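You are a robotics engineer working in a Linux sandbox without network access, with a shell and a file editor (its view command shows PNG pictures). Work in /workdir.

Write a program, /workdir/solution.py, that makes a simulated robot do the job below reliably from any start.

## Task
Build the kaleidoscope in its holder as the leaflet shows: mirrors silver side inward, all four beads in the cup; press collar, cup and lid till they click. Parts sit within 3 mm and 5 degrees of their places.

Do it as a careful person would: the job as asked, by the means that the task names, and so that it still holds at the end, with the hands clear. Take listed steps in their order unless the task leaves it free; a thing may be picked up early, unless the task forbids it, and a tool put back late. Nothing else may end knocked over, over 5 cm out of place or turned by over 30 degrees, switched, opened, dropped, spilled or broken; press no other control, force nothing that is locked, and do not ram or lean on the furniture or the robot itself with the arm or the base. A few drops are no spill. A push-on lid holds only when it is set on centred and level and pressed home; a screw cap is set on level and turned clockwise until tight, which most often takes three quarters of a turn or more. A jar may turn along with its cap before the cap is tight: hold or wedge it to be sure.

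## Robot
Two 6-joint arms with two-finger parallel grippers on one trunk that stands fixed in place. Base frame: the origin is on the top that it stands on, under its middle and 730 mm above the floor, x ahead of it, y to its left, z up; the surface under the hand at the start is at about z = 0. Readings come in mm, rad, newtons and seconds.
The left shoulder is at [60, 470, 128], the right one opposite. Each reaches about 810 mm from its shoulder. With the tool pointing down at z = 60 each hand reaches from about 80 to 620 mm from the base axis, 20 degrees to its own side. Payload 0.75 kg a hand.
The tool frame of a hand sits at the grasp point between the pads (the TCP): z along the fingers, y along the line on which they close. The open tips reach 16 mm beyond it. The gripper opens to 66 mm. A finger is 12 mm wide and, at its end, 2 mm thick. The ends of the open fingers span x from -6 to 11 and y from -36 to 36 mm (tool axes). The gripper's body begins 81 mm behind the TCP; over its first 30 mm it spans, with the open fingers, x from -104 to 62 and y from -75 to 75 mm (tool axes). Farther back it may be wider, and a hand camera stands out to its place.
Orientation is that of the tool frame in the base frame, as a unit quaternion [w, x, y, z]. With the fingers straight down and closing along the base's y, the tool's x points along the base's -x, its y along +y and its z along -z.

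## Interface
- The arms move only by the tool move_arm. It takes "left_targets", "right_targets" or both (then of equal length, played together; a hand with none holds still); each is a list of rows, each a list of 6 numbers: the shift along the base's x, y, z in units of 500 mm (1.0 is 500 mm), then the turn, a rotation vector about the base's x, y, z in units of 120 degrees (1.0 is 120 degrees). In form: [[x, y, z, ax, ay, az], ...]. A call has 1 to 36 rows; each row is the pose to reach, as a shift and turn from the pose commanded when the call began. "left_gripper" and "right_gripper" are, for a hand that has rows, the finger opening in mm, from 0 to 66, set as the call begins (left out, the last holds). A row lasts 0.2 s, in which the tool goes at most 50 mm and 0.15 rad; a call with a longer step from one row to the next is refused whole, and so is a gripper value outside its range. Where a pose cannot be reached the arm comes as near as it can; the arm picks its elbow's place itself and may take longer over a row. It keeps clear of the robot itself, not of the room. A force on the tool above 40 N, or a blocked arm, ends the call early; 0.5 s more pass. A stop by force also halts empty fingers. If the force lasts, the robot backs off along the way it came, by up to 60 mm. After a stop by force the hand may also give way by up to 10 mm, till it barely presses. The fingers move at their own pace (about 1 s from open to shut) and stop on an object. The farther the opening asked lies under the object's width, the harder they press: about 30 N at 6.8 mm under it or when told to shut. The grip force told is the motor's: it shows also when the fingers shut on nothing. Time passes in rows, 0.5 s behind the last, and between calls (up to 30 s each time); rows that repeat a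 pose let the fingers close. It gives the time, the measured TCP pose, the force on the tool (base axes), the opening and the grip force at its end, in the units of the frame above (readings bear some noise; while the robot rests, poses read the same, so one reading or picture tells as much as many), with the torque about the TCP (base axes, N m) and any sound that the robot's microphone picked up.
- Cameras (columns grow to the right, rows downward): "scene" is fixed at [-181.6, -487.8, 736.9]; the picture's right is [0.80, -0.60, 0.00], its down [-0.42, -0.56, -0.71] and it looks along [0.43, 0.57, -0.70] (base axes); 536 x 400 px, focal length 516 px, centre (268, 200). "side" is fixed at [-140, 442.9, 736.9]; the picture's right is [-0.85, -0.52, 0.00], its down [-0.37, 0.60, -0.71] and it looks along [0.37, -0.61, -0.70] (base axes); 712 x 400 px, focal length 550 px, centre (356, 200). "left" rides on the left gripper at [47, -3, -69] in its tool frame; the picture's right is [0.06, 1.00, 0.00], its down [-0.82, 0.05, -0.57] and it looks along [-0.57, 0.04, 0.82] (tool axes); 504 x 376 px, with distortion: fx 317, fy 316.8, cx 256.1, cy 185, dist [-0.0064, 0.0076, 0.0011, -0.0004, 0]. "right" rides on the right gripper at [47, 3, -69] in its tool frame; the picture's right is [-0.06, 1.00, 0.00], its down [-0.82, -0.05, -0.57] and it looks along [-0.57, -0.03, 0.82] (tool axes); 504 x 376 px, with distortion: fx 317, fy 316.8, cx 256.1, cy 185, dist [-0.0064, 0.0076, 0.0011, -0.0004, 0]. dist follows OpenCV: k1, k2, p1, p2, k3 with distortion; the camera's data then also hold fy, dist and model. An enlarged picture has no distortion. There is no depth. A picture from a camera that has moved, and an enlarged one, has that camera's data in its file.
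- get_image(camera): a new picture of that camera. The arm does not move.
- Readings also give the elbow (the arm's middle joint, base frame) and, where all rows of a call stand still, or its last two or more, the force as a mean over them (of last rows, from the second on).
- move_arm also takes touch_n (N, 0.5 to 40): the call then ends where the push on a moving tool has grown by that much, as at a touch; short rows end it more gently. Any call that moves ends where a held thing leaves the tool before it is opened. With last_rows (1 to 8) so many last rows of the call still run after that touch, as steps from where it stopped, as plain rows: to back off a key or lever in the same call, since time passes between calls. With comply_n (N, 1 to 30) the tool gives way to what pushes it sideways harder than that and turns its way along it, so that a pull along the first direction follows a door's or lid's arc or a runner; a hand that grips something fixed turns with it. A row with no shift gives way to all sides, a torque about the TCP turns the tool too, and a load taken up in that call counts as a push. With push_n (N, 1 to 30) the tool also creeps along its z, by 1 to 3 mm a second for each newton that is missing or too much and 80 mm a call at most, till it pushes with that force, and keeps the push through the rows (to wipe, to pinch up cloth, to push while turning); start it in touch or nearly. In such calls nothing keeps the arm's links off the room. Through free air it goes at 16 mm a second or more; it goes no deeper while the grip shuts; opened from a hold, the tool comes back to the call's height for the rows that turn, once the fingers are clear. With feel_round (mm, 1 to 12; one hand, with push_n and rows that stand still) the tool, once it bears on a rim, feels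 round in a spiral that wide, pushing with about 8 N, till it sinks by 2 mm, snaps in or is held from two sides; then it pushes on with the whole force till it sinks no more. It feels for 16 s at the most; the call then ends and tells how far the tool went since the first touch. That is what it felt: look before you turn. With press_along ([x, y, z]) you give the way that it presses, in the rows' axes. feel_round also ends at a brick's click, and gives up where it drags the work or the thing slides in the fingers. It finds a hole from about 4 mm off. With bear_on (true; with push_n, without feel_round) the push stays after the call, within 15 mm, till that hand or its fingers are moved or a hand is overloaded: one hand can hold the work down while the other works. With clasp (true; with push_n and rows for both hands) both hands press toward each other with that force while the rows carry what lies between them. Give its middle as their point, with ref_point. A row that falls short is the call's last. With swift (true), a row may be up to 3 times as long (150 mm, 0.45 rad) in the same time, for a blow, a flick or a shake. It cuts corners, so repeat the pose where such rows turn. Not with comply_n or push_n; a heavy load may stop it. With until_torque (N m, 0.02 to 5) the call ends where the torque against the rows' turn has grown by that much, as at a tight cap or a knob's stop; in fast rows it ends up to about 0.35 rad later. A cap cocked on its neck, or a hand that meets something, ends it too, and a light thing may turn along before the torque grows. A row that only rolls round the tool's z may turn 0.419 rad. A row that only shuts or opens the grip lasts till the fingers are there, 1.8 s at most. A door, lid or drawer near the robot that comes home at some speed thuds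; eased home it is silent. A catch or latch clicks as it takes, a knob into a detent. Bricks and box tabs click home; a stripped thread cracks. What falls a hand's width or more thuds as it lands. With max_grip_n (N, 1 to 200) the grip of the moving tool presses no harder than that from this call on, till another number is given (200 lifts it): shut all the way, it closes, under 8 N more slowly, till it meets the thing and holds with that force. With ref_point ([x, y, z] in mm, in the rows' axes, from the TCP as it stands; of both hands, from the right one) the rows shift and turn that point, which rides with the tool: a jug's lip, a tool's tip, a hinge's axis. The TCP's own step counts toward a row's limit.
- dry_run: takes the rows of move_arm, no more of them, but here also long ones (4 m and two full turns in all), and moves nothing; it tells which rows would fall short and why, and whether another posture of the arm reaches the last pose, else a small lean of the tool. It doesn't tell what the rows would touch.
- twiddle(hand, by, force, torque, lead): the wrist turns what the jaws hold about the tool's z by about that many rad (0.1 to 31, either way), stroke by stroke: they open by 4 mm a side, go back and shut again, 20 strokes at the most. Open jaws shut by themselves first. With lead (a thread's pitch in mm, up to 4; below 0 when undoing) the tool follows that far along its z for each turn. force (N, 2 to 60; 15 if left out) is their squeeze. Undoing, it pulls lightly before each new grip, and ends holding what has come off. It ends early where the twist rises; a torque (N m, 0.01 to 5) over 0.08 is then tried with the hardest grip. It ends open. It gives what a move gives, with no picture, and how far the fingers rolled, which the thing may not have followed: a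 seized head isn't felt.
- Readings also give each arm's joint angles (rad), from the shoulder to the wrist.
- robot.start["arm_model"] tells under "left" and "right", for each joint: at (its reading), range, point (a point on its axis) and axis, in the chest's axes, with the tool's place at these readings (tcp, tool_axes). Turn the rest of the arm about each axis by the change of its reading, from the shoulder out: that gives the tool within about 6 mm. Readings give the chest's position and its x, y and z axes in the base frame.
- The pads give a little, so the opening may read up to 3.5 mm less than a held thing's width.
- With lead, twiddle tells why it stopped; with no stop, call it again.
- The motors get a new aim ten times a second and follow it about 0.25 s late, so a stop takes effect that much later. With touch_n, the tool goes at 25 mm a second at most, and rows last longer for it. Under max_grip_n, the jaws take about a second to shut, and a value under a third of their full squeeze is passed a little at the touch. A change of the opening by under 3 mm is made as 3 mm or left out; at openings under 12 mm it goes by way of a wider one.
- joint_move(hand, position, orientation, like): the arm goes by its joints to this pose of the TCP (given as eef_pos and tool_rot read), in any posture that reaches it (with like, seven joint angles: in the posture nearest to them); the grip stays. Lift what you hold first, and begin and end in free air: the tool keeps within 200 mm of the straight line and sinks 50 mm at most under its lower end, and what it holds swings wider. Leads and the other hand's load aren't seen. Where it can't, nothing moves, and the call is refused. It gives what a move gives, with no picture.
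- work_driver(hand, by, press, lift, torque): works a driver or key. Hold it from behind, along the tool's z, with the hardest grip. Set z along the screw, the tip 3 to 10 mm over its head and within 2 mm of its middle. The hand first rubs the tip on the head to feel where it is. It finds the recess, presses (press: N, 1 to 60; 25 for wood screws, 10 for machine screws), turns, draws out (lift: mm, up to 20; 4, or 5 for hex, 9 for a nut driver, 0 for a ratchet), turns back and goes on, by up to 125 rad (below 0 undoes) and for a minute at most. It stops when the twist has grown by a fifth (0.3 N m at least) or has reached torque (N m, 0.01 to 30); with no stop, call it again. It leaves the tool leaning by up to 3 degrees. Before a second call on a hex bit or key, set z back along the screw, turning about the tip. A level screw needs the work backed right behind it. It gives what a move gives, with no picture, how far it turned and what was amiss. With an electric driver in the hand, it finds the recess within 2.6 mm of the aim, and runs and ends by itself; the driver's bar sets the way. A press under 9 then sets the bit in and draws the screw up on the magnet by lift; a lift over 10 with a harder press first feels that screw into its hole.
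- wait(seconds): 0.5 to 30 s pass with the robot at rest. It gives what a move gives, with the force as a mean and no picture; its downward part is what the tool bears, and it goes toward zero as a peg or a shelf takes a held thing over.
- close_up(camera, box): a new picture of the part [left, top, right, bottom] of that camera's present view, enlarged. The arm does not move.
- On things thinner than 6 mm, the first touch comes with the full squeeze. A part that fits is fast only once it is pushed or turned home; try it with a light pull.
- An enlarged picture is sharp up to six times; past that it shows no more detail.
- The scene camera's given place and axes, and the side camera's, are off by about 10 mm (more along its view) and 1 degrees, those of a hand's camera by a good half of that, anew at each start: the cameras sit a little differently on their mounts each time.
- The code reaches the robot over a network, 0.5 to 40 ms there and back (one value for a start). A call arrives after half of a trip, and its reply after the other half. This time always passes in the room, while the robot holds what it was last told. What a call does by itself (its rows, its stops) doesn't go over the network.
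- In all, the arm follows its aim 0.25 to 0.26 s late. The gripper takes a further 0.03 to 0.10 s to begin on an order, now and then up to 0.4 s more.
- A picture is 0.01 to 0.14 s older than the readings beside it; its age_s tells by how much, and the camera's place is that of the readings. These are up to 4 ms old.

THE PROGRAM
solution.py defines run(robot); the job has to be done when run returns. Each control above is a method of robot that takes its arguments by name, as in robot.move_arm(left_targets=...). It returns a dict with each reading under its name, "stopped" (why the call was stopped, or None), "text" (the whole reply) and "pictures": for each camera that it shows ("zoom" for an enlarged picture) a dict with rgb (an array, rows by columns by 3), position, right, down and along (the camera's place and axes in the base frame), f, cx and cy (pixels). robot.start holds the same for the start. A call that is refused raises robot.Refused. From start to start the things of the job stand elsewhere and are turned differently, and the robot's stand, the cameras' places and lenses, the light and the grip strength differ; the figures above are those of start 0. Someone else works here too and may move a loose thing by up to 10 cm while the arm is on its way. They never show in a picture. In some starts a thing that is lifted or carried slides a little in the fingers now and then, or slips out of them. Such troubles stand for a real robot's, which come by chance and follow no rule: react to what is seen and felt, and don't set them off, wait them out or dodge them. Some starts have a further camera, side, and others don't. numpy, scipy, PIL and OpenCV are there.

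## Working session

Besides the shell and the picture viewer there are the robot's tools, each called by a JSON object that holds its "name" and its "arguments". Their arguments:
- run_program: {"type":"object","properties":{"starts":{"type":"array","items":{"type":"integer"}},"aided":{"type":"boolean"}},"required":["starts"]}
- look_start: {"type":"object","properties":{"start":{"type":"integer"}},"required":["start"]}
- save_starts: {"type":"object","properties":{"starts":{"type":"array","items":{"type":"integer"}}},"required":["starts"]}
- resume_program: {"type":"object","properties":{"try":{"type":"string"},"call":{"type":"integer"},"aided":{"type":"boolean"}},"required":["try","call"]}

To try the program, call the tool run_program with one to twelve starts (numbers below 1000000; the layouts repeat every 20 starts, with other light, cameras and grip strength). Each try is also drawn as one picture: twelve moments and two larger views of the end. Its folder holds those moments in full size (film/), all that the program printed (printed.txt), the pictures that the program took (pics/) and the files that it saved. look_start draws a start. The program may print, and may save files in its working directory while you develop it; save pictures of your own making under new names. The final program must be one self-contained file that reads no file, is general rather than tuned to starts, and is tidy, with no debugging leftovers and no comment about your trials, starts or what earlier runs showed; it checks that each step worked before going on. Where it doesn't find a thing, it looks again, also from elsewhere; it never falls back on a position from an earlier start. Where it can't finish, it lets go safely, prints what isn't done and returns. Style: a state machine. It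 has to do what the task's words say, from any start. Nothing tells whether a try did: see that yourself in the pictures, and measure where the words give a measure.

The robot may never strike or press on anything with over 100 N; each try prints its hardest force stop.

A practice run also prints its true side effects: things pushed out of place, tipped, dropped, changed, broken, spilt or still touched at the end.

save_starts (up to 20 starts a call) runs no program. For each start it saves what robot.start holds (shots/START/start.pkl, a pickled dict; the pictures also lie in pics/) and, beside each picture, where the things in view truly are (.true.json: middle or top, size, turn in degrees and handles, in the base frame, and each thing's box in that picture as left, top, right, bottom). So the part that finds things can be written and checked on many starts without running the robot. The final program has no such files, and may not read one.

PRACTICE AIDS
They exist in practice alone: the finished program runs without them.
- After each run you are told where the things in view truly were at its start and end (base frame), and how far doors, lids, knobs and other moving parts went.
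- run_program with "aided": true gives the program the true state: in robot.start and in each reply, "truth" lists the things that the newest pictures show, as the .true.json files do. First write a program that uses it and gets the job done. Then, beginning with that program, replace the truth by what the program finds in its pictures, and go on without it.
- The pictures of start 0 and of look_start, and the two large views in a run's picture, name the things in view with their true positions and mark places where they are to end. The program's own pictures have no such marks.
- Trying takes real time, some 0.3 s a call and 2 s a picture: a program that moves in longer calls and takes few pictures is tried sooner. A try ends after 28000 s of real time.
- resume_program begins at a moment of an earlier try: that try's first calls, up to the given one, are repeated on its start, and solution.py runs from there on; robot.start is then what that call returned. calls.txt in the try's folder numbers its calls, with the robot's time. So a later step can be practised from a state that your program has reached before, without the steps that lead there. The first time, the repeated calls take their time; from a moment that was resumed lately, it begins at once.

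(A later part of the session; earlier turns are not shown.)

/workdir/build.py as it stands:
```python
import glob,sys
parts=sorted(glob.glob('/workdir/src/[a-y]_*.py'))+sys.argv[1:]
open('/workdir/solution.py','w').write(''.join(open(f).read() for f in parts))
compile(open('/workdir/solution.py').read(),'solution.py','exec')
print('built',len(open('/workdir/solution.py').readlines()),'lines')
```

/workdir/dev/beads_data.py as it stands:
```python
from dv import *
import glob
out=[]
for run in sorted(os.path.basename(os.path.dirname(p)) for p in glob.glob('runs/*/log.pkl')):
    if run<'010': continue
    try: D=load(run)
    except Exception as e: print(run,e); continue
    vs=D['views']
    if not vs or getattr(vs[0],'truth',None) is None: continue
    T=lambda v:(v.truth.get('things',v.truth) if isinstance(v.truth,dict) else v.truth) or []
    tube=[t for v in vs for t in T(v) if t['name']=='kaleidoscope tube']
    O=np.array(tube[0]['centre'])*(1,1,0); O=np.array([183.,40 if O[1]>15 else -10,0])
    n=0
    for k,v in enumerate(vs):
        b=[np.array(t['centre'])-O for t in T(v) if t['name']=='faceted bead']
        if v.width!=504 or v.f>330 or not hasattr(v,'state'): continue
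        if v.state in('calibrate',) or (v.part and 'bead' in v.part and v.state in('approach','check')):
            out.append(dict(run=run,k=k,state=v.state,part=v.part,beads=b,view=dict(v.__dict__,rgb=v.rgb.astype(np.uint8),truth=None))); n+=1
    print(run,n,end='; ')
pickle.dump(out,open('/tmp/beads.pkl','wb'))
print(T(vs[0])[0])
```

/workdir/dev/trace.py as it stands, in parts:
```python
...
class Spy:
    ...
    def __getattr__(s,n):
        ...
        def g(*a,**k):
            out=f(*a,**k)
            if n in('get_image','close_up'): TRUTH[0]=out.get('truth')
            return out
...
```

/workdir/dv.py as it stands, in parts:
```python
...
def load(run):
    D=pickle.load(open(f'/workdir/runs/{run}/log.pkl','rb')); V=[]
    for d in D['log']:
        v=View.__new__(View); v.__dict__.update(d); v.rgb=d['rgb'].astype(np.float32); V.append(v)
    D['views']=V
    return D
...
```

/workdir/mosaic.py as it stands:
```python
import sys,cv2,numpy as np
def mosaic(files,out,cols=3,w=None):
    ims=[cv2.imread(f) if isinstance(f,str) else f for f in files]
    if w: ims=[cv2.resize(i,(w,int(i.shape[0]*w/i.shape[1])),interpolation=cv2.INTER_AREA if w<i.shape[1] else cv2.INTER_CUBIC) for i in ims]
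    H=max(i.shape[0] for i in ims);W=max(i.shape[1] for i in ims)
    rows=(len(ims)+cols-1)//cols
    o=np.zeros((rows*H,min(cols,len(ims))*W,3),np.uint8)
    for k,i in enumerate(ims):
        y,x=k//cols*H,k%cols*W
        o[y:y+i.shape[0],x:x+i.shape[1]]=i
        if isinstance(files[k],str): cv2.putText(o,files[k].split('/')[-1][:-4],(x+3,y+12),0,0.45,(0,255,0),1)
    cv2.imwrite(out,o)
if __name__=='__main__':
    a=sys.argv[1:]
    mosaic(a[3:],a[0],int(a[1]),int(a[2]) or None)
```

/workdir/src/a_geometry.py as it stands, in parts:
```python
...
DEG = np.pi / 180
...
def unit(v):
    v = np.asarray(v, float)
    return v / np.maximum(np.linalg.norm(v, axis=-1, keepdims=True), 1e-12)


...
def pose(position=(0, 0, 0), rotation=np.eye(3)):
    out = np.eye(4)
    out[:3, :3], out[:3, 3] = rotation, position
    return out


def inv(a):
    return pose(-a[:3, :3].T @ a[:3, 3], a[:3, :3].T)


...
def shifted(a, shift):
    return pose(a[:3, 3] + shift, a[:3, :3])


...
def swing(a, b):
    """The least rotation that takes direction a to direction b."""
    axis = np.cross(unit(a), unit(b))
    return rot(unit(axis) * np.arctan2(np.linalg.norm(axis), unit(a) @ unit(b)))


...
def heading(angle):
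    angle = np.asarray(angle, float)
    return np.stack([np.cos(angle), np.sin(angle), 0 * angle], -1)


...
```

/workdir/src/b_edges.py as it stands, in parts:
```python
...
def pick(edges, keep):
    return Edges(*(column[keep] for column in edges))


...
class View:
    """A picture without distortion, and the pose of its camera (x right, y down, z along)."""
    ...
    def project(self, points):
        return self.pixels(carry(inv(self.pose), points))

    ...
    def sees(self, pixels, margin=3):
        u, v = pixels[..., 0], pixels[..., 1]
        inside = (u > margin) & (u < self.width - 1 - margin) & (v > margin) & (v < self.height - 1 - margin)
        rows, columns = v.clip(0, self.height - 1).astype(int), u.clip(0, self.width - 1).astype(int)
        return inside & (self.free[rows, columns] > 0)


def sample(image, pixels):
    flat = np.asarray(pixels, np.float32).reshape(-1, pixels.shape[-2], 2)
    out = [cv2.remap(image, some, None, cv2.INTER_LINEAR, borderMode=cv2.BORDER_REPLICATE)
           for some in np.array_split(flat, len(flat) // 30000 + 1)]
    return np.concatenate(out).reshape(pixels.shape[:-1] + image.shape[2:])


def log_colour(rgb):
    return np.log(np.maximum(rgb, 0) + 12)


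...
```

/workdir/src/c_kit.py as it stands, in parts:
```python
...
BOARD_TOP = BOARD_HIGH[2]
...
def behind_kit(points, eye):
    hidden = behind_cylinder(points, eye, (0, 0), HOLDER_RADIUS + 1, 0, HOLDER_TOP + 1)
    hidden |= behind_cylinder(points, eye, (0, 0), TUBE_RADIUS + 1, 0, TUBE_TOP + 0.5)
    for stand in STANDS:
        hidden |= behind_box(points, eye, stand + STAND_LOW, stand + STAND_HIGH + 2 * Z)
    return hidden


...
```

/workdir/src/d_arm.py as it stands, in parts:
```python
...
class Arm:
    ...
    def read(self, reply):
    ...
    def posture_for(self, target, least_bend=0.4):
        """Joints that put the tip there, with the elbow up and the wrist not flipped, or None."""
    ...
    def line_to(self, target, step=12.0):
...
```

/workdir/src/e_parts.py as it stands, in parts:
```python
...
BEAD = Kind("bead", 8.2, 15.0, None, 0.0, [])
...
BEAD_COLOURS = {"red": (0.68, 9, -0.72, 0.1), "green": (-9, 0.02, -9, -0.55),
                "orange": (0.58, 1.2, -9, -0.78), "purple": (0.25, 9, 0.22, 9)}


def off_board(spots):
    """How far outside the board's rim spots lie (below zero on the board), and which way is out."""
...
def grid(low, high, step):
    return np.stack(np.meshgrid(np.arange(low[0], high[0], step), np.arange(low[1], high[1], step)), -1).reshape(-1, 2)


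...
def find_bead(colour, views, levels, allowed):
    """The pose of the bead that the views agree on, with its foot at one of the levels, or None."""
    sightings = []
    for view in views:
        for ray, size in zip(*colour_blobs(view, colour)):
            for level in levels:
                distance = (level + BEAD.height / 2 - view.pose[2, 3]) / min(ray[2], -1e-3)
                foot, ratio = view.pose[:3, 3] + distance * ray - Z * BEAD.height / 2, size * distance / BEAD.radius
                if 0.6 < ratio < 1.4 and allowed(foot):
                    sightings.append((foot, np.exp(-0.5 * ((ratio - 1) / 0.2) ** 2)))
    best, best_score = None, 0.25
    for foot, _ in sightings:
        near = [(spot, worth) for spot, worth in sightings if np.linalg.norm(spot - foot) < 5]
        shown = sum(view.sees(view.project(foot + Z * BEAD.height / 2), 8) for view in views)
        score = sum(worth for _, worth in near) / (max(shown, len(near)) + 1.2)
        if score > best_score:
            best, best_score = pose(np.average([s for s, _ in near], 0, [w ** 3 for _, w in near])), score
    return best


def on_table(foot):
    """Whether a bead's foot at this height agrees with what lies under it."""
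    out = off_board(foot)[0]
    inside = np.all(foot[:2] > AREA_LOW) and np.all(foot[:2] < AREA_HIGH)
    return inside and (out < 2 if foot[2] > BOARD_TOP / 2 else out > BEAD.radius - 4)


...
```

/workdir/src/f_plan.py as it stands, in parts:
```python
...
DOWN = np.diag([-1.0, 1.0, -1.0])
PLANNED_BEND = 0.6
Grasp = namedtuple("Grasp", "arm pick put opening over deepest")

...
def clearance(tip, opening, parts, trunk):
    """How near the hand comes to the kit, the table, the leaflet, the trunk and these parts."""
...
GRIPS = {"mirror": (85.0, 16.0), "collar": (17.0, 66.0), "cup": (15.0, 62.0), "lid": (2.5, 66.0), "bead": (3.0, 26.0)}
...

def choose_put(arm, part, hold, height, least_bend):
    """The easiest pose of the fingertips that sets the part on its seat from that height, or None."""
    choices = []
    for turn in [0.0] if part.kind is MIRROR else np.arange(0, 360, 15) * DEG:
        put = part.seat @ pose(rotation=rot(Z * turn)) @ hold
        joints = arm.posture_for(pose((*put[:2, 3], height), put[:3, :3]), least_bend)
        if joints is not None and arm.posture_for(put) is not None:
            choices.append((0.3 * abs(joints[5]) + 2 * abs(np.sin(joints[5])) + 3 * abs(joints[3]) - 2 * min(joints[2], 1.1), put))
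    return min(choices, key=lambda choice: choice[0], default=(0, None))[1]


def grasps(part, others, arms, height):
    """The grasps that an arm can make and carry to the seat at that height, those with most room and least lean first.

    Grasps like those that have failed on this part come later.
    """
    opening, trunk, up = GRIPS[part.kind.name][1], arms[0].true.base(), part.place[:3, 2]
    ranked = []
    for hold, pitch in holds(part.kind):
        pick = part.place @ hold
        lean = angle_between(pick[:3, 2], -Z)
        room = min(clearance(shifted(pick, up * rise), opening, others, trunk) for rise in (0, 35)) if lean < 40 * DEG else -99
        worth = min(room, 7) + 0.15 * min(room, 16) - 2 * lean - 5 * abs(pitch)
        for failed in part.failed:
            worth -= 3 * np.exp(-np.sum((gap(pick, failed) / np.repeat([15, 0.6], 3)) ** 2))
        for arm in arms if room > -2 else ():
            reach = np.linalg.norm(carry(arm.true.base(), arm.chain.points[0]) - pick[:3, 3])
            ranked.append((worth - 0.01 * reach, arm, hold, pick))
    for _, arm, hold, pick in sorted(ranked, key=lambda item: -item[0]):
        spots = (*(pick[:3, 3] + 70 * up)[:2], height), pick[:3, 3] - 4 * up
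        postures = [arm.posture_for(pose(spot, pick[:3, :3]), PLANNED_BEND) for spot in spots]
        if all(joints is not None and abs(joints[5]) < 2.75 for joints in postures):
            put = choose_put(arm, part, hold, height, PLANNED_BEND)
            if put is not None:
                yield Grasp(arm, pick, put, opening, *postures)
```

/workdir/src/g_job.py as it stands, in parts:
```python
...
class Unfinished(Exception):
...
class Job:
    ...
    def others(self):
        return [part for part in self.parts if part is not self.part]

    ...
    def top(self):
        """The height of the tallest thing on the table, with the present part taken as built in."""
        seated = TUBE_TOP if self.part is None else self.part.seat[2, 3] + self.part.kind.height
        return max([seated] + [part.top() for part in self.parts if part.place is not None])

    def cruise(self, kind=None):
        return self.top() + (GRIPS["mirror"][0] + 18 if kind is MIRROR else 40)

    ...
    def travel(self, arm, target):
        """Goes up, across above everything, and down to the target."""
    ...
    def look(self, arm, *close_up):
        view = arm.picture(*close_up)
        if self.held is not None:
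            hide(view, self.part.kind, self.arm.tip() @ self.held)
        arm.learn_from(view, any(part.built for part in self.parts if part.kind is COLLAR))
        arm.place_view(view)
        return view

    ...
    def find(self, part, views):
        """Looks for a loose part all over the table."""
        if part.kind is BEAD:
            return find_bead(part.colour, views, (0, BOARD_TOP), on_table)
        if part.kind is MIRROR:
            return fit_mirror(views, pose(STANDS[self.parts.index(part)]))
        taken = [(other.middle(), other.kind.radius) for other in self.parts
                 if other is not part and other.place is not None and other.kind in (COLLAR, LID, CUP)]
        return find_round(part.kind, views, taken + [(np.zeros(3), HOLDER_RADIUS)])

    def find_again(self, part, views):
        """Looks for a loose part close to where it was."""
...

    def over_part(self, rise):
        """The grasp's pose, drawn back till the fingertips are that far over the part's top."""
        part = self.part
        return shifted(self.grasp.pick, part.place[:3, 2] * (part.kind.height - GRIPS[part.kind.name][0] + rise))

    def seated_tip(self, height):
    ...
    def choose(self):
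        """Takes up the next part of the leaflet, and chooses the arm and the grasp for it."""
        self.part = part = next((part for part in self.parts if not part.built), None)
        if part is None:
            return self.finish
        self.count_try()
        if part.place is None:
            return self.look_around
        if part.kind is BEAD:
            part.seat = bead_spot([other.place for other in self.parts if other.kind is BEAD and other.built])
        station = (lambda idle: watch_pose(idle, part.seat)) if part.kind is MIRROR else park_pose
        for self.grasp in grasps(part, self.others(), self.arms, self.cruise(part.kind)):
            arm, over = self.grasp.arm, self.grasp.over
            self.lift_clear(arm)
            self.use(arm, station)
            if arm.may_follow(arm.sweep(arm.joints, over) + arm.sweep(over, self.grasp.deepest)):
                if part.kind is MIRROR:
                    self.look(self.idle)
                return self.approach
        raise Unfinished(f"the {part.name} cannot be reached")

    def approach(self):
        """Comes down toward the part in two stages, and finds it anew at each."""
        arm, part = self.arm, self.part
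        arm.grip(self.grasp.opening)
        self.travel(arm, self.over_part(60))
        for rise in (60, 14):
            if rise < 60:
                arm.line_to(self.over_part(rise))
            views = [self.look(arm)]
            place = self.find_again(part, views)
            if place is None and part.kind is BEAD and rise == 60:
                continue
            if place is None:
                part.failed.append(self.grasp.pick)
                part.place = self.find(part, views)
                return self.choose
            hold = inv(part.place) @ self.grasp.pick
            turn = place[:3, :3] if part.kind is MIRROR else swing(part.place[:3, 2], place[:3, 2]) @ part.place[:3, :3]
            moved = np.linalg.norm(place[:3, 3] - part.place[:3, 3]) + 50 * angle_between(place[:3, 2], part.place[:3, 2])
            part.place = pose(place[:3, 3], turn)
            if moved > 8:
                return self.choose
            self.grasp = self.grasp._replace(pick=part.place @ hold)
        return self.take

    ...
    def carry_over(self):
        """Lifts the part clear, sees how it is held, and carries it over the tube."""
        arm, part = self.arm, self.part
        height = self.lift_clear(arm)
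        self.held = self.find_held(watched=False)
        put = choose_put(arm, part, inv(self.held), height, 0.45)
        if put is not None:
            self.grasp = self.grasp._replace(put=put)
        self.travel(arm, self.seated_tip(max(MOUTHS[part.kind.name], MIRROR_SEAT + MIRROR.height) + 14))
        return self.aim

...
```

View /workdir/pics/m.png

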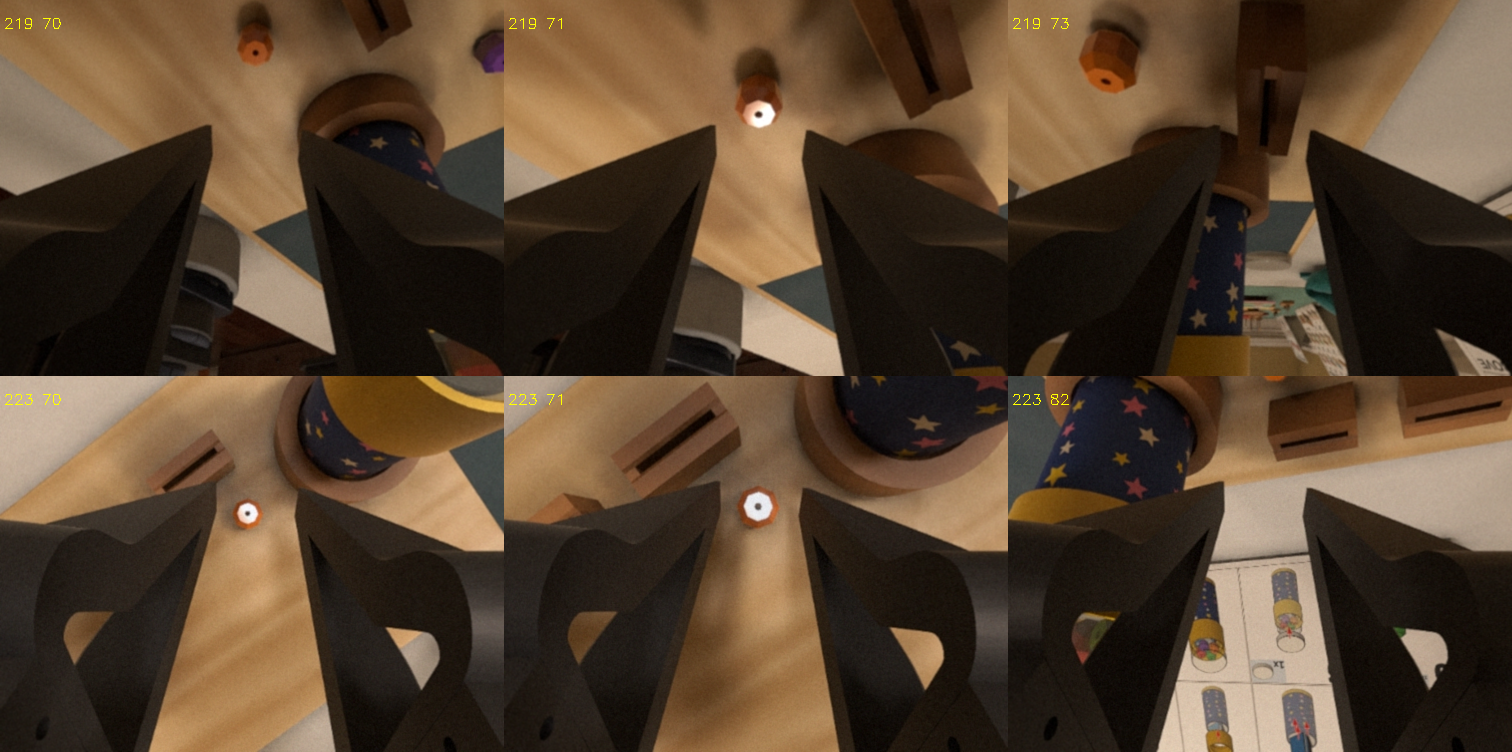

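```bash
cd /workdir; python3 - < dev/beads_data.py 2>&1 | tail -c 300; cat > /tmp/x.py <<'E'
from dv import *
B=pickle.load(open('/tmp/beads.pkl','rb'))
def mk(d):
    v=View.__new__(View); v.__dict__.update(d); v.rgb=d['rgb'].astype(np.float32); return v
def outline(view,foot,span=4.0):
    """best circle near foot by the step of log colour across it"""
    spots=np.c_[grid(foot[:2]-span,foot[:2]+span+.1,0.5),np.zeros(17*17)+foot[2]+7.5]
    sight=unit(spots.mean(0)-view.pose[:3,3]); a=unit(np.cross(sight,view.pose[:3,0])); b=np.cross(sight,a)
    ang=np.arange(24)[:,None]*2*np.pi/24; out=np.cos(ang)*a+np.sin(ang)*b
    L=log_colour(cv2.GaussianBlur(view.rgb,(0,0),0.8))
    pi,po=view.project(spots[:,None]+6.9*out),view.project(spots[:,None]+9.9*out)
    d=sample(L,pi)-sample(L,po)
    return spots,d,view.sees(pi)&view.sees(po)
HUE={'red':(1,-.5,-.5),'green':(-.3,.8,-.5),'orange':(.75,-.1,-.65),'purple':(.2,-.8,.6)}
rng=np.random.default_rng(0)
res={}
for r in B:
    if r['state']!='approach' or not r['beads']: continue
    v=mk(r['view']); col=r['part'].split()[0]
    tip=v.pose@inv(v.mount); 
    ax=[np.linalg.norm((b-tip[:3,3])[:2]) for b in r['beads']]
    b=r['beads'][int(np.argmin(ax))]
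    if min(ax)>8 or b[2]>40: continue
    foot=b-Z*8
    if not v.sees(v.project(b),12): continue
    def sc(foot):
        spots,d,ok=outline(v,foot); d=d-d.mean(2,keepdims=True)
        s=np.where(ok,(d@unit(HUE[col])).clip(-.1,.3),0).sum(1)/(ok.sum(1)+2)
        k=s.argmax(); return s[k],spots[k]
    s,p=sc(foot+np.r_[rng.normal(0,1,2),0])
    neg=[sc(foot+25*heading(a))[0] for a in np.arange(6)]
    old=find_bead(col,[v],(0,BOARD_TOP),lambda f:on_table(f) and np.linalg.norm(f-foot)<25)
    res.setdefault(col,[]).append((s,np.linalg.norm((p-b)[:2]),max(neg),np.nan if old is None else np.linalg.norm((old[:3,3]-b)[:2]),tip[2,3],r['run'],r['k']))
for c,x in res.items():
    a=np.array([y[:5] for y in x],float)
    print(c,len(a),'score pct',np.percentile(a[:,0],[0,2,10,50]),'err',np.percentile(a[:,1],[50,90,100]),'neg',np.percentile(a[:,2],[50,90,98,100]),'old err',np.nanpercentile(a[:,3],[50,90,100]),'old miss',np.isnan(a[:,3]).sum())
    print('  missed:',[(round(y[0],2),round(y[1],1),y[5][-3:],y[6]) for y in x if np.isnan(y[3])])
E
python3 - < /tmp/x.py | sed 's/np.float..//g'
```

```text
215 22; 021_start216 22; 023_start200 22; 023_start210 22; 023_start217 22; 023_start218 22; 023_start219 30; 023_start221 24; 023_start223 24; 023_start225 10; {'name': 'mirror strip', 'centre': [213.0, 235.0, 63.0], 'size': [30.0, 2.0, 102.0], 'yaw': -90.0, 'tilt': 0, 'foot_top_z': [12.0, 114.0]}
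red 51 score pct [0.27 0.27 0.28 0.28] err [0.97 2.32 2.67] neg [0.05 0.11 0.11 0.17] old err [0.65 1.41 2.26] old miss 0
  missed: []
green 46 score pct [0.21 0.23 0.23 0.27] err [0.77 1.65 2.38] neg [0.01 0.03 0.05 0.05] old err [0.73 1.36 1.54] old miss 0
  missed: []
orange 53 score pct [0.16 0.22 0.23 0.28] err [1.04 2.27 2.99] neg [0.06 0.09 0.12 0.12] old err [0.78 1.41 2.01] old miss 11
  missed: [((0.22), (0.6), '207', 66), ((0.23), (0.2), '207', 77), ((0.23), (0.6), '207', 88), ((0.22), (0.5), '207', 99), ((0.24), (0.5), '207', 110), ((0.22), (0.8), '207', 121), ((0.23), (0.5), '207', 66), ((0.24), (0.4), '207', 67), ((0.16), (1.2), '219', 71), ((0.28), (0.5), '223', 70), ((0.28), (0.6), '223', 71)]
purple 78 score pct [0.2  0.2  0.24 0.27] err [1.28 2.6  4.59] neg [0.03 0.04 0.05 0.06] old err [1.3  2.62 4.12] old miss 4
  missed: [((0.2), (1.3), '202', 87), ((0.2), (1.3), '202', 98), ((0.21), (1.0), '202', 109), ((0.2), (0.7), '202', 131)]
```

```bash
cd /workdir; cat > /tmp/x.py <<'E'
from dv import *
B=pickle.load(open('/tmp/beads.pkl','rb'))
def mk(d):
    v=View.__new__(View); v.__dict__.update(d); v.rgb=d['rgb'].astype(np.float32); return v
HUE={'red':(1,-.5,-.5),'green':(-.3,.8,-.5),'orange':(.75,-.1,-.65),'purple':(.2,-.8,.6)}
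def track(view,col,foot,rin,rout,clip,tol):
    spots=foot+np.pad(grid((-6,-6),(6.1,6.1),0.5),((0,0),(0,1)))+7.5*Z
    out=heading(np.arange(24)*15*DEG)@swing(Z,view.pose[:3,3]-spots.mean(0)).T
    tint=log_colour(cv2.GaussianBlur(view.rgb,(0,0),0.8))@unit(HUE[col]).astype(np.float32)
    pi,po=(view.project(spots[:,None]+r*out) for r in (rin,rout))
    ok=view.sees(pi)&view.sees(po)
    s=np.sum((sample(tint,pi)-sample(tint,po)).clip(-.1,clip)*ok,1)/(ok.sum(1)+2)
    return s.max(),spots[s>s.max()-tol*abs(s.max())].mean(0)
C=[]
for r in B:
    if r['state']!='approach' or not r['beads']: continue
    v=mk(r['view']); col=r['part'].split()[0]
    tip=v.pose@inv(v.mount); 
    ax=[np.linalg.norm((b-tip[:3,3])[:2]) for b in r['beads']]
    b=r['beads'][int(np.argmin(ax))]
    if min(ax)>8 or b[2]>40 or not v.sees(v.project(b),12): continue
    C.append((v,col,b,tip[2,3]))
for par in ((6.9,9.9,.3,.1),(6.9,9.9,.3,.2),(7.2,10.2,.3,.15),(6.5,10.5,.3,.1),(6.9,9.9,.5,.15)):
  rng=np.random.default_rng(0); res={}
  for v,col,b,z in C:
    foot=b-Z*8
    s,p=track(v,col,foot+np.r_[rng.normal(0,1.5,2),0],*par)
    neg=[track(v,col,foot+25*heading(a),*par)[0] for a in np.arange(0,6,2)]
    res.setdefault(col,[]).append((s,np.linalg.norm((p-b)[:2]),max(neg),z))
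  print(par)
  for c,x in res.items():
    a=np.array(x,float); near=a[:,3]<60
    print(' ',c,'score',np.percentile(a[:,0],[0,2,10]),'err near',np.percentile(a[near,1],[50,90,100]),'far',np.percentile(a[~near,1],[50,90,100]),'neg',np.percentile(a[:,2],[90,98,100]))
E
python3 - < /tmp/x.py
```

```text
(6.9, 9.9, 0.3, 0.1)
  red score [0.27 0.27 0.28] err near [0.51 1.09 2.42] far [0.54 0.92 2.2 ] neg [0.11 0.17 0.17]
  green score [0.21 0.23 0.23] err near [0.71 1.31 1.62] far [0.65 1.37 1.46] neg [0.02 0.05 0.05]
  orange score [0.16 0.22 0.23] err near [0.69 1.46 4.55] far [0.6  1.1  1.55] neg [0.09 0.12 0.12]
  purple score [0.2  0.2  0.24] err near [1.24 2.52 4.32] far [1.08 2.19 3.48] neg [0.04 0.05 0.05]
(6.9, 9.9, 0.3, 0.2)
  red score [0.27 0.27 0.28] err near [0.5  1.06 2.37] far [0.52 1.   2.17] neg [0.11 0.17 0.17]
  green score [0.21 0.23 0.23] err near [0.7  1.37 1.64] far [0.66 1.33 1.41] neg [0.02 0.05 0.05]
  orange score [0.16 0.22 0.23] err near [0.69 1.4  4.06] far [0.45 1.03 1.52] neg [0.09 0.12 0.12]
  purple score [0.2  0.2  0.24] err near [1.15 2.44 4.11] far [0.96 2.06 3.34] neg [0.04 0.05 0.05]
(7.2, 10.2, 0.3, 0.15)
  red score [0.26 0.26 0.27] err near [0.5  1.13 2.32] far [0.56 0.99 2.18] neg [0.11 0.17 0.18]
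  green score [0.19 0.2  0.21] err near [0.72 1.39 1.75] far [0.76 1.37 1.65] neg [0.02 0.05 0.05]
  orange score [0.17 0.22 0.22] err near [0.72 1.44 2.97] far [0.64 1.02 1.58] neg [0.09 0.12 0.12]
  purple score [0.17 0.19 0.21] err near [1.06 2.32 4.15] far [0.96 1.99 3.4 ] neg [0.04 0.05 0.05]
(6.5, 10.5, 0.3, 0.1)
  red score [0.27 0.27 0.28] err near [0.54 1.09 2.53] far [0.56 0.96 2.2 ] neg [0.12 0.2  0.2 ]
  green score [0.22 0.24 0.26] err near [0.65 1.32 1.56] far [0.73 1.24 1.43] neg [0.03 0.04 0.06]
  orange score [0.17 0.18 0.19] err near [0.7  1.41 7.89] far [0.58 1.21 1.6 ] neg [0.11 0.15 0.15]
  purple score [0.21 0.21 0.26] err near [1.31 2.47 4.17] far [1.11 2.22 3.48] neg [0.04 0.05 0.05]
(6.9, 9.9, 0.5, 0.15)
  red score [0.38 0.39 0.4 ] err near [0.51 1.12 2.29] far [0.55 0.97 2.18] neg [0.11 0.17 0.19]
  green score [0.23 0.24 0.27] err near [0.8  1.43 1.9 ] far [0.71 1.28 1.69] neg [0.02 0.07 0.07]
  orange score [0.22 0.23 0.24] err near [0.79 1.46 2.48] far [0.52 1.17 1.62] neg [0.1  0.12 0.12]
  purple score [0.23 0.24 0.28] err near [1.   2.31 3.82] far [0.93 2.1  3.26] neg [0.04 0.05 0.05]<stdin>:13: RuntimeWarning: Mean of empty slice.
numpy/_core/_methods.py:136: RuntimeWarning: invalid value encountered in divide
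  ret = um.true_divide(
```

```bash
cd /workdir; for d in runs/0{1,2}*; do [ -f $d/printed.txt ] && grep -h -E "^built" $d/printed.txt | sed "s|^|$(basename $d) |" | sed 's/ dry//g' | cut -c1-150; done | grep -E "slid|left|gone|leav|no longer|stop" ; ls -d runs/0{1,2}* | wc -l; grep -l -i -E "slipped|left the|leaves|dropped" runs/*/log.txt runs/*/printed.txt
```

```text
012_start200 built 3 1119000000 864s carry_over:collar:stopped in row 5 (left hand): the held t recover:collar look_around:collar look_around:collar l
012_start207 built 1 2900000000 703s insert:mirror 2:stopped in row 9 (left hand): the force  recover:mirror 2
014_start209 built 9 1211111119 819s slid:mirror[-1.  1.  8.] look_around:lid look_around:lid
014_start211 built 10 1111111112 647s slid:lid[-1. -0.  6.]
021_start200 built 8 11211315130 1592s look_around:red bead look_around:red bead look_around:orange bead take:purple bead:stopped in row 3 (right hand
021_start209 built 10 2111111111 724s slid:mirror[-0.  0.  4.]
023_start200 built 10 1111111111 920s slid:mirror[-5.  1.  5.] slid:mirror[ 4. -0. -5.] slid:cup[0. 0. 7.]
46
runs/012_start200/log.txt
```

```bash
cd /workdir; rm -rf old/src_ctx7; cp -r src old/src_ctx7; python3 - <<'E'
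import re
def sub(f,a,b):
    s=open(f).read(); assert s.count(a)==1,(f,a,s.count(a)); open(f,'w').write(s.replace(a,b))
sub('src/e_parts.py','''                "orange": (0.58, 1.2, -9, -0.78), "purple": (0.25, 9, 0.22, 9)}
''','''                "orange": (0.58, 1.2, -9, -0.78), "purple": (0.25, 9, 0.22, 9)}
# The way that log colour changes from the ground to a bead.
BEAD_TINTS = {"red": (1, -0.5, -0.5), "green": (-0.3, 0.8, -0.5), "orange": (0.75, -0.1, -0.65), "purple": (0.2, -0.8, 0.6)}
''')
sub('src/e_parts.py','''    sightings = []
    for view in views:
        for ray''','''    def in_sight(foot, view):
        middle = foot + Z * BEAD.height / 2
        return view.sees(view.project(middle)) and not behind_kit(middle[None], view.pose[:3, 3])[0]

    sightings = []
    for view in views:
        for ray''')
sub('src/e_parts.py','if 0.6 < ratio < 1.4 and allowed(foot):','if 0.6 < ratio < 1.4 and allowed(foot) and in_sight(foot, view):')
sub('src/e_parts.py','shown = sum(view.sees(view.project(foot + Z * BEAD.height / 2), 8) for view in views)','shown = sum(in_sight(foot, view) for view in views)')
sub('src/e_parts.py','''def on_table(foot):''','''def track_bead(colour, view, foot):
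    """The pose of a bead that lies within a few mm of this spot, or None; found by its outline, as its top may glare."""
    feet = foot + np.pad(grid((-6, -6), (6.1, 6.1), 0.5), ((0, 0), (0, 1)))
    out = heading(np.arange(0, 360, 15) * DEG) @ swing(Z, view.pose[:3, 3] - foot).T
    tint = log_colour(cv2.GaussianBlur(view.rgb, (0, 0), 0.8)) @ unit(BEAD_TINTS[colour]).astype(np.float32)
    inner, outer = (view.project(feet[:, None] + Z * BEAD.height / 2 + radius * out) for radius in (6.9, 9.9))
    shown = view.sees(inner) & view.sees(outer)
    scores = np.sum((sample(tint, inner) - sample(tint, outer)).clip(-0.1, 0.5) * shown, 1) / (shown.sum(1) + 2)
    return pose(feet[scores > 0.85 * scores.max()].mean(0)) if scores.max() > 0.19 else None


def on_table(foot):''')
sub('src/g_job.py','''            return find_bead(part.colour, views, (0, BOARD_TOP),
                             lambda foot: on_table(foot) and np.linalg.norm(foot - part.place[:3, 3]) < 25)
''','''            return track_bead(part.colour, views[-1], part.place[:3, 3])
''')
sub('src/f_plan.py','''def choose_put(''','''def drawn_back(part, pick, rise):
    """A grasp's pose with the fingertips that far over the part's top; farther out it keeps the part in view."""
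    depth = part.kind.height - GRIPS[part.kind.name][0]
    return shifted(pick, part.place[:3, 2] * (depth + min(rise, NEAR_LOOK)) - pick[:3, 2] * max(0, rise - NEAR_LOOK))


def choose_put(''')
sub('src/f_plan.py','PLANNED_BEND = 0.6\n','PLANNED_BEND, LEAST_BEND = 0.6, 0.45\nFAR_LOOK, NEAR_LOOK = 60, 14\n')
sub('src/f_plan.py','def grasps(part, others, arms, height):','def grasps(part, others, arms, height, least_bend):')
sub('src/f_plan.py','''        room = min(clearance(shifted(pick, up * rise), opening, others, trunk) for rise in (0, 35)) if lean < 40 * DEG else -99
''','''        way = pick, drawn_back(part, pick, NEAR_LOOK), drawn_back(part, pick, FAR_LOOK)
        room = min(clearance(tip, opening, others, trunk) for tip in way) if lean < 40 * DEG else -99
''')
sub('src/f_plan.py','''        spots = (*(pick[:3, 3] + 70 * up)[:2], height), pick[:3, 3] - 4 * up
        postures = [arm.posture_for(pose(spot, pick[:3, :3]), PLANNED_BEND) for spot in spots]
''','''        spots = (*drawn_back(part, pick, FAR_LOOK)[:2, 3], height), pick[:3, 3] - 4 * up
        postures = [arm.posture_for(pose(spot, pick[:3, :3]), least_bend) for spot in spots]
''')
sub('src/f_plan.py','put = choose_put(arm, part, hold, height, PLANNED_BEND)','put = choose_put(arm, part, hold, height, least_bend)')
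sub('src/g_job.py','''    def over_part(self, rise):
        """The grasp's pose, drawn back till the fingertips are that far over the part's top."""
        part = self.part
        return shifted(self.grasp.pick, part.place[:3, 2] * (part.kind.height - GRIPS[part.kind.name][0] + rise))
''','''    def over_part(self, rise):
        return drawn_back(self.part, self.grasp.pick, rise)
''')
sub('src/g_job.py','''        for self.grasp in grasps(part, self.others(), self.arms, self.cruise(part.kind)):
''','''        choices = (grasps(part, self.others(), self.arms, self.cruise(part.kind), bend) for bend in (PLANNED_BEND, LEAST_BEND))
        for self.grasp in itertools.chain.from_iterable(choices):
''')
sub('src/g_job.py','''        raise Unfinished(f"the {part.name} cannot be reached")
''','''        return self.look_around
''')
sub('src/g_job.py','''        self.travel(arm, self.over_part(60))
        for rise in (60, 14):
            if rise < 60:
                arm.line_to(self.over_part(rise))
            views = [self.look(arm)]
            place = self.find_again(part, views)
            if place is None and part.kind is BEAD and rise == 60:
                continue
''','''        self.travel(arm, self.over_part(FAR_LOOK))
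        for rise in (FAR_LOOK, NEAR_LOOK):
            if rise < FAR_LOOK:
                arm.line_to(self.over_part(rise))
            views = [self.look(arm)]
            place = self.find_again(part, views)
''')
sub('src/g_job.py','put = choose_put(arm, part, inv(self.held), height, 0.45)','put = choose_put(arm, part, inv(self.held), height, LEAST_BEND)')
s=open('dev/trace.py').read()
s=s.replace("            if n in('get_image','close_up')","            if n=='dry_run' and 'fall short' in out['text']: L('. dry',out['text'][:260])\n            if n in('get_image','close_up')")
open('dev/trace.py','w').write(s)
E
cat dev/t_plan.py | head -50
```

```text
exec(open('dev/t_find.py').read())
def setup(run):
    D=prep(run); arms=[]
    for h in('left','right'):
        a=Arm(Fake(D['start']),h); d=D['arms'][h]; a.mount=d['mount']; a.true.stand=d['stand']; a.true.terms=d['terms']; a.true.seen=d['seen']; a.true.rest=d['rest']; arms.append(a)
    f=f'dev/cache_parts_{run}.pkl'
    if not os.path.exists(f):
        P={}; taken=[(np.zeros(3),36)]
        for kind in(COLLAR,LID,CUP): P[kind.name]=find_round(kind,D['views'],taken); taken.append((P[kind.name][:3,3],kind.radius))
        for c in BEAD_COLOURS: P[c]=find_bead(c,D['views'],(0,12),on_table)
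        pickle.dump(P,open(f,'wb'))
    P=pickle.load(open(f,'rb'))
    parts=[Part(f'm{k}',MIRROR,pose(rotation=rot(Z*k*120*DEG))@pose((11.8,0,15)),pose(STANDS[k])) for k in range(3)]
    parts+=[Part('collar',COLLAR,pose(94*Z),P['collar']),Part('cup',CUP,pose(120*Z),P['cup'])]+[Part(c,BEAD,pose((12,0,146)),P[c]) for c in BEAD_COLOURS]+[Part('lid',LID,pose(141*Z),P['lid'])]
    return arms,parts
for run in RUNS:
    arms,parts=setup(run); s=run[-3:]; t0=time.time()
    for p in parts:
        o=[q for q in parts if q is not p]
        g=choose_grasp(p,o,arms,219 if p.kind is MIRROR else 190)
        if g is None: s+=f' {p.name}:NONE'
        else: s+=f' {p.name[:3]}:{g.arm.hand[0]}{clearance(g.pick,g.opening,o,arms[0].true.base()):.0f}'+(f'/{angle_between(g.pick[:3,2],-Z)/DEG:.0f},{angle_between(g.put[:3,2],-Z)/DEG:.0f}' if p.kind is not MIRROR else '')
        p.place=p.seat if p.kind is not BEAD else None
    print(s,round(time.time()-t0))
```

```bash
cd /workdir; sed -i 's/g=choose_grasp(p,o,arms,219 if p.kind is MIRROR else 190)/g=next(grasps(p,o,arms,219 if p.kind is MIRROR else 190,PLANNED_BEND),None)/' dev/t_plan.py; sed -i '/^for run in RUNS/,$!b' dev/t_find.py; head -20 dev/t_find.py; timeout 570 python3 - < dev/t_plan.py 2>&1 | tail -22
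```

```text
from dv import *
def prep(run):
    f=f'/workdir/dev/cache_{run}.pkl'
    D=load(run)
    if os.path.exists(f):
        for v,(p,fr) in zip(D['views'],pickle.load(open(f,'rb'))): v.pose,v.free=p,fr
    else:
        for h in('left','right'):
            a=Arm(Fake(D['start']),h); d=D['arms'][h]; a.mount=d['mount']; a.true.stand=d['stand']
            vs=[v for v in D['views'] if v.hand==h]
            for v in vs: a.place_view(v); a.learn_from(v)
            for v in vs: a.place_view(v)
        pickle.dump([(v.pose,v.free) for v in D['views']],open(f,'wb'))
    return D
100 m0:l36 m1:l36 m2:l64 col:l15/12,6 cup:r17/0,0 red:r11/30,30 gre:r16/12,12 ora:r29/0,0 pur:r4/0,0 lid:r19/22,0 13
101 m0:l36 m1:l36 m2:l64 col:l92/0,0 cup:r16/6,6 red:l13/6,6 gre:l14/6,6 ora:r18/6,6 pur:r24/6,6 lid:r22/0,0 18
102 m0:l36 m1:l36 m2:l62 col:l38/25,6 cup:l70/0,0 red:r19/6,6 gre:r18/6,6 ora:r18/6,6 pur:r9/18,18 lid:r24/6,6 18
103 m0:l36 m1:l36 m2:l64 col:l92/0,0 cup:r25/0,0 red:l8/6,6 gre:l16/0,0 ora:l10/30,30 pur:r18/6,6 lid:r23/0,0 16
104 m0:l36 m1:l36 m2:l60 col:l14/12,6 cup:l66/25,0 red:r3/36,36 gre:l24/0,0 ora:r17/0,0 pur:r17/0,0 lid:r23/0,0 13
105 m0:l36 m1:l36 m2:l62 col:l51/16,6 cup:r23/11,18 red:l10/0,0 gre:r29/0,0 ora:r19/0,0 pur:r29/0,0 lid:r23/0,0 14
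106 m0:l36 m1:l36 m2:l64 col:l41/0,0 cup:l18/11,12 red:l16/30,30 gre:r28/6,6 ora:l29/0,0 pur:r18/6,6 lid:r23/0,0 17
107 m0:l36 m1:l36 m2:l64 col:l17/0,0 cup:r15/0,0 red:r12/6,6 gre:r18/0,0 ora:r15/30,30 pur:r22/0,0 lid:r19/20,0 14
108 m0:l36 m1:l36 m2:l64 col:l83/0,0 cup:r19/6,6 red:l17/0,0 gre:r29/0,0 ora:l9/0,0 pur:r29/0,0 lid:r23/0,0 14
109 m0:l36 m1:l36 m2:l64 col:l15/14,6 cup:r17/11,12 red:r17/24,24 gre:l29/0,0 ora:r17/0,0 pur:l7/6,6 lid:r17/19,0 13
110 m0:l36 m1:l36 m2:l64 col:l12/0,0 cup:r13/6,6 red:l5/6,6 gre:l7/12,12 ora:r28/6,6 pur:r6/6,6 lid:r23/6,6 21
111 m0:l36 m1:l36 m2:l64 col:l48/1,0 cup:l19/10,12 red:l12/12,12 gre:r20/0,0 ora:r29/0,0 pur:r16/0,0 lid:r16/12,12 13
112 m0:l36 m1:l36 m2:l64 col:l83/0,0 cup:r22/0,0 red:r10/6,6 gre:r29/0,0 ora:r24/0,0 pur:r31/0,0 lid:r16/1,0 14
113 m0:l36 m1:l36 m2:l64 col:l40/0,0 cup:r16/6,6 red:l25/0,0 gre:r17/0,0 ora:l29/0,0 pur:r29/0,0 lid:r23/0,0 14
114 m0:l36 m1:l36 m2:l54 col:l18/13,6 cup:r16/6,6 red:l17/0,0 gre:r28/0,0 ora:r29/0,0 pur:r12/0,0 lid:r23/0,0 13
115 m0:l36 m1:l36 m2:l64 col:l49/1,0 cup:r55/0,0 red:r5/30,30 gre:l29/0,0 ora:l16/0,0 pur:r29/0,0 lid:r19/10,12 14
116 m0:l36 m1:l36 m2:l64 col:l51/0,0 cup:r16/13,12 red:l17/24,24 gre:l15/24,24 ora:r28/6,6 pur:r28/6,6 lid:r17/11,12 18
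117 m0:l36 m1:l36 m2:l64 col:l47/1,0 cup:l22/11,12 red:l22/0,0 gre:r10/0,0 ora:l18/0,0 pur:r29/0,0 lid:r24/0,0 13
118 m0:l36 m1:l36 m2:l56 col:l46/0,0 cup:r17/18,18 red:l17/0,0 gre:l16/24,24 ora:l29/0,0 pur:r21/6,6 lid:r25/5,6 18
119 m0:l36 m1:l36 m2:l64 col:l77/1,0 cup:l21/12,12 red:l5/0,0 gre:r19/6,6 ora:l8/12,12 pur:l10/24,24 lid:r24/0,0 14
```

```bash
cd /workdir; python3 build.py dev/trace.py
```

```text
built 1778 lines
```

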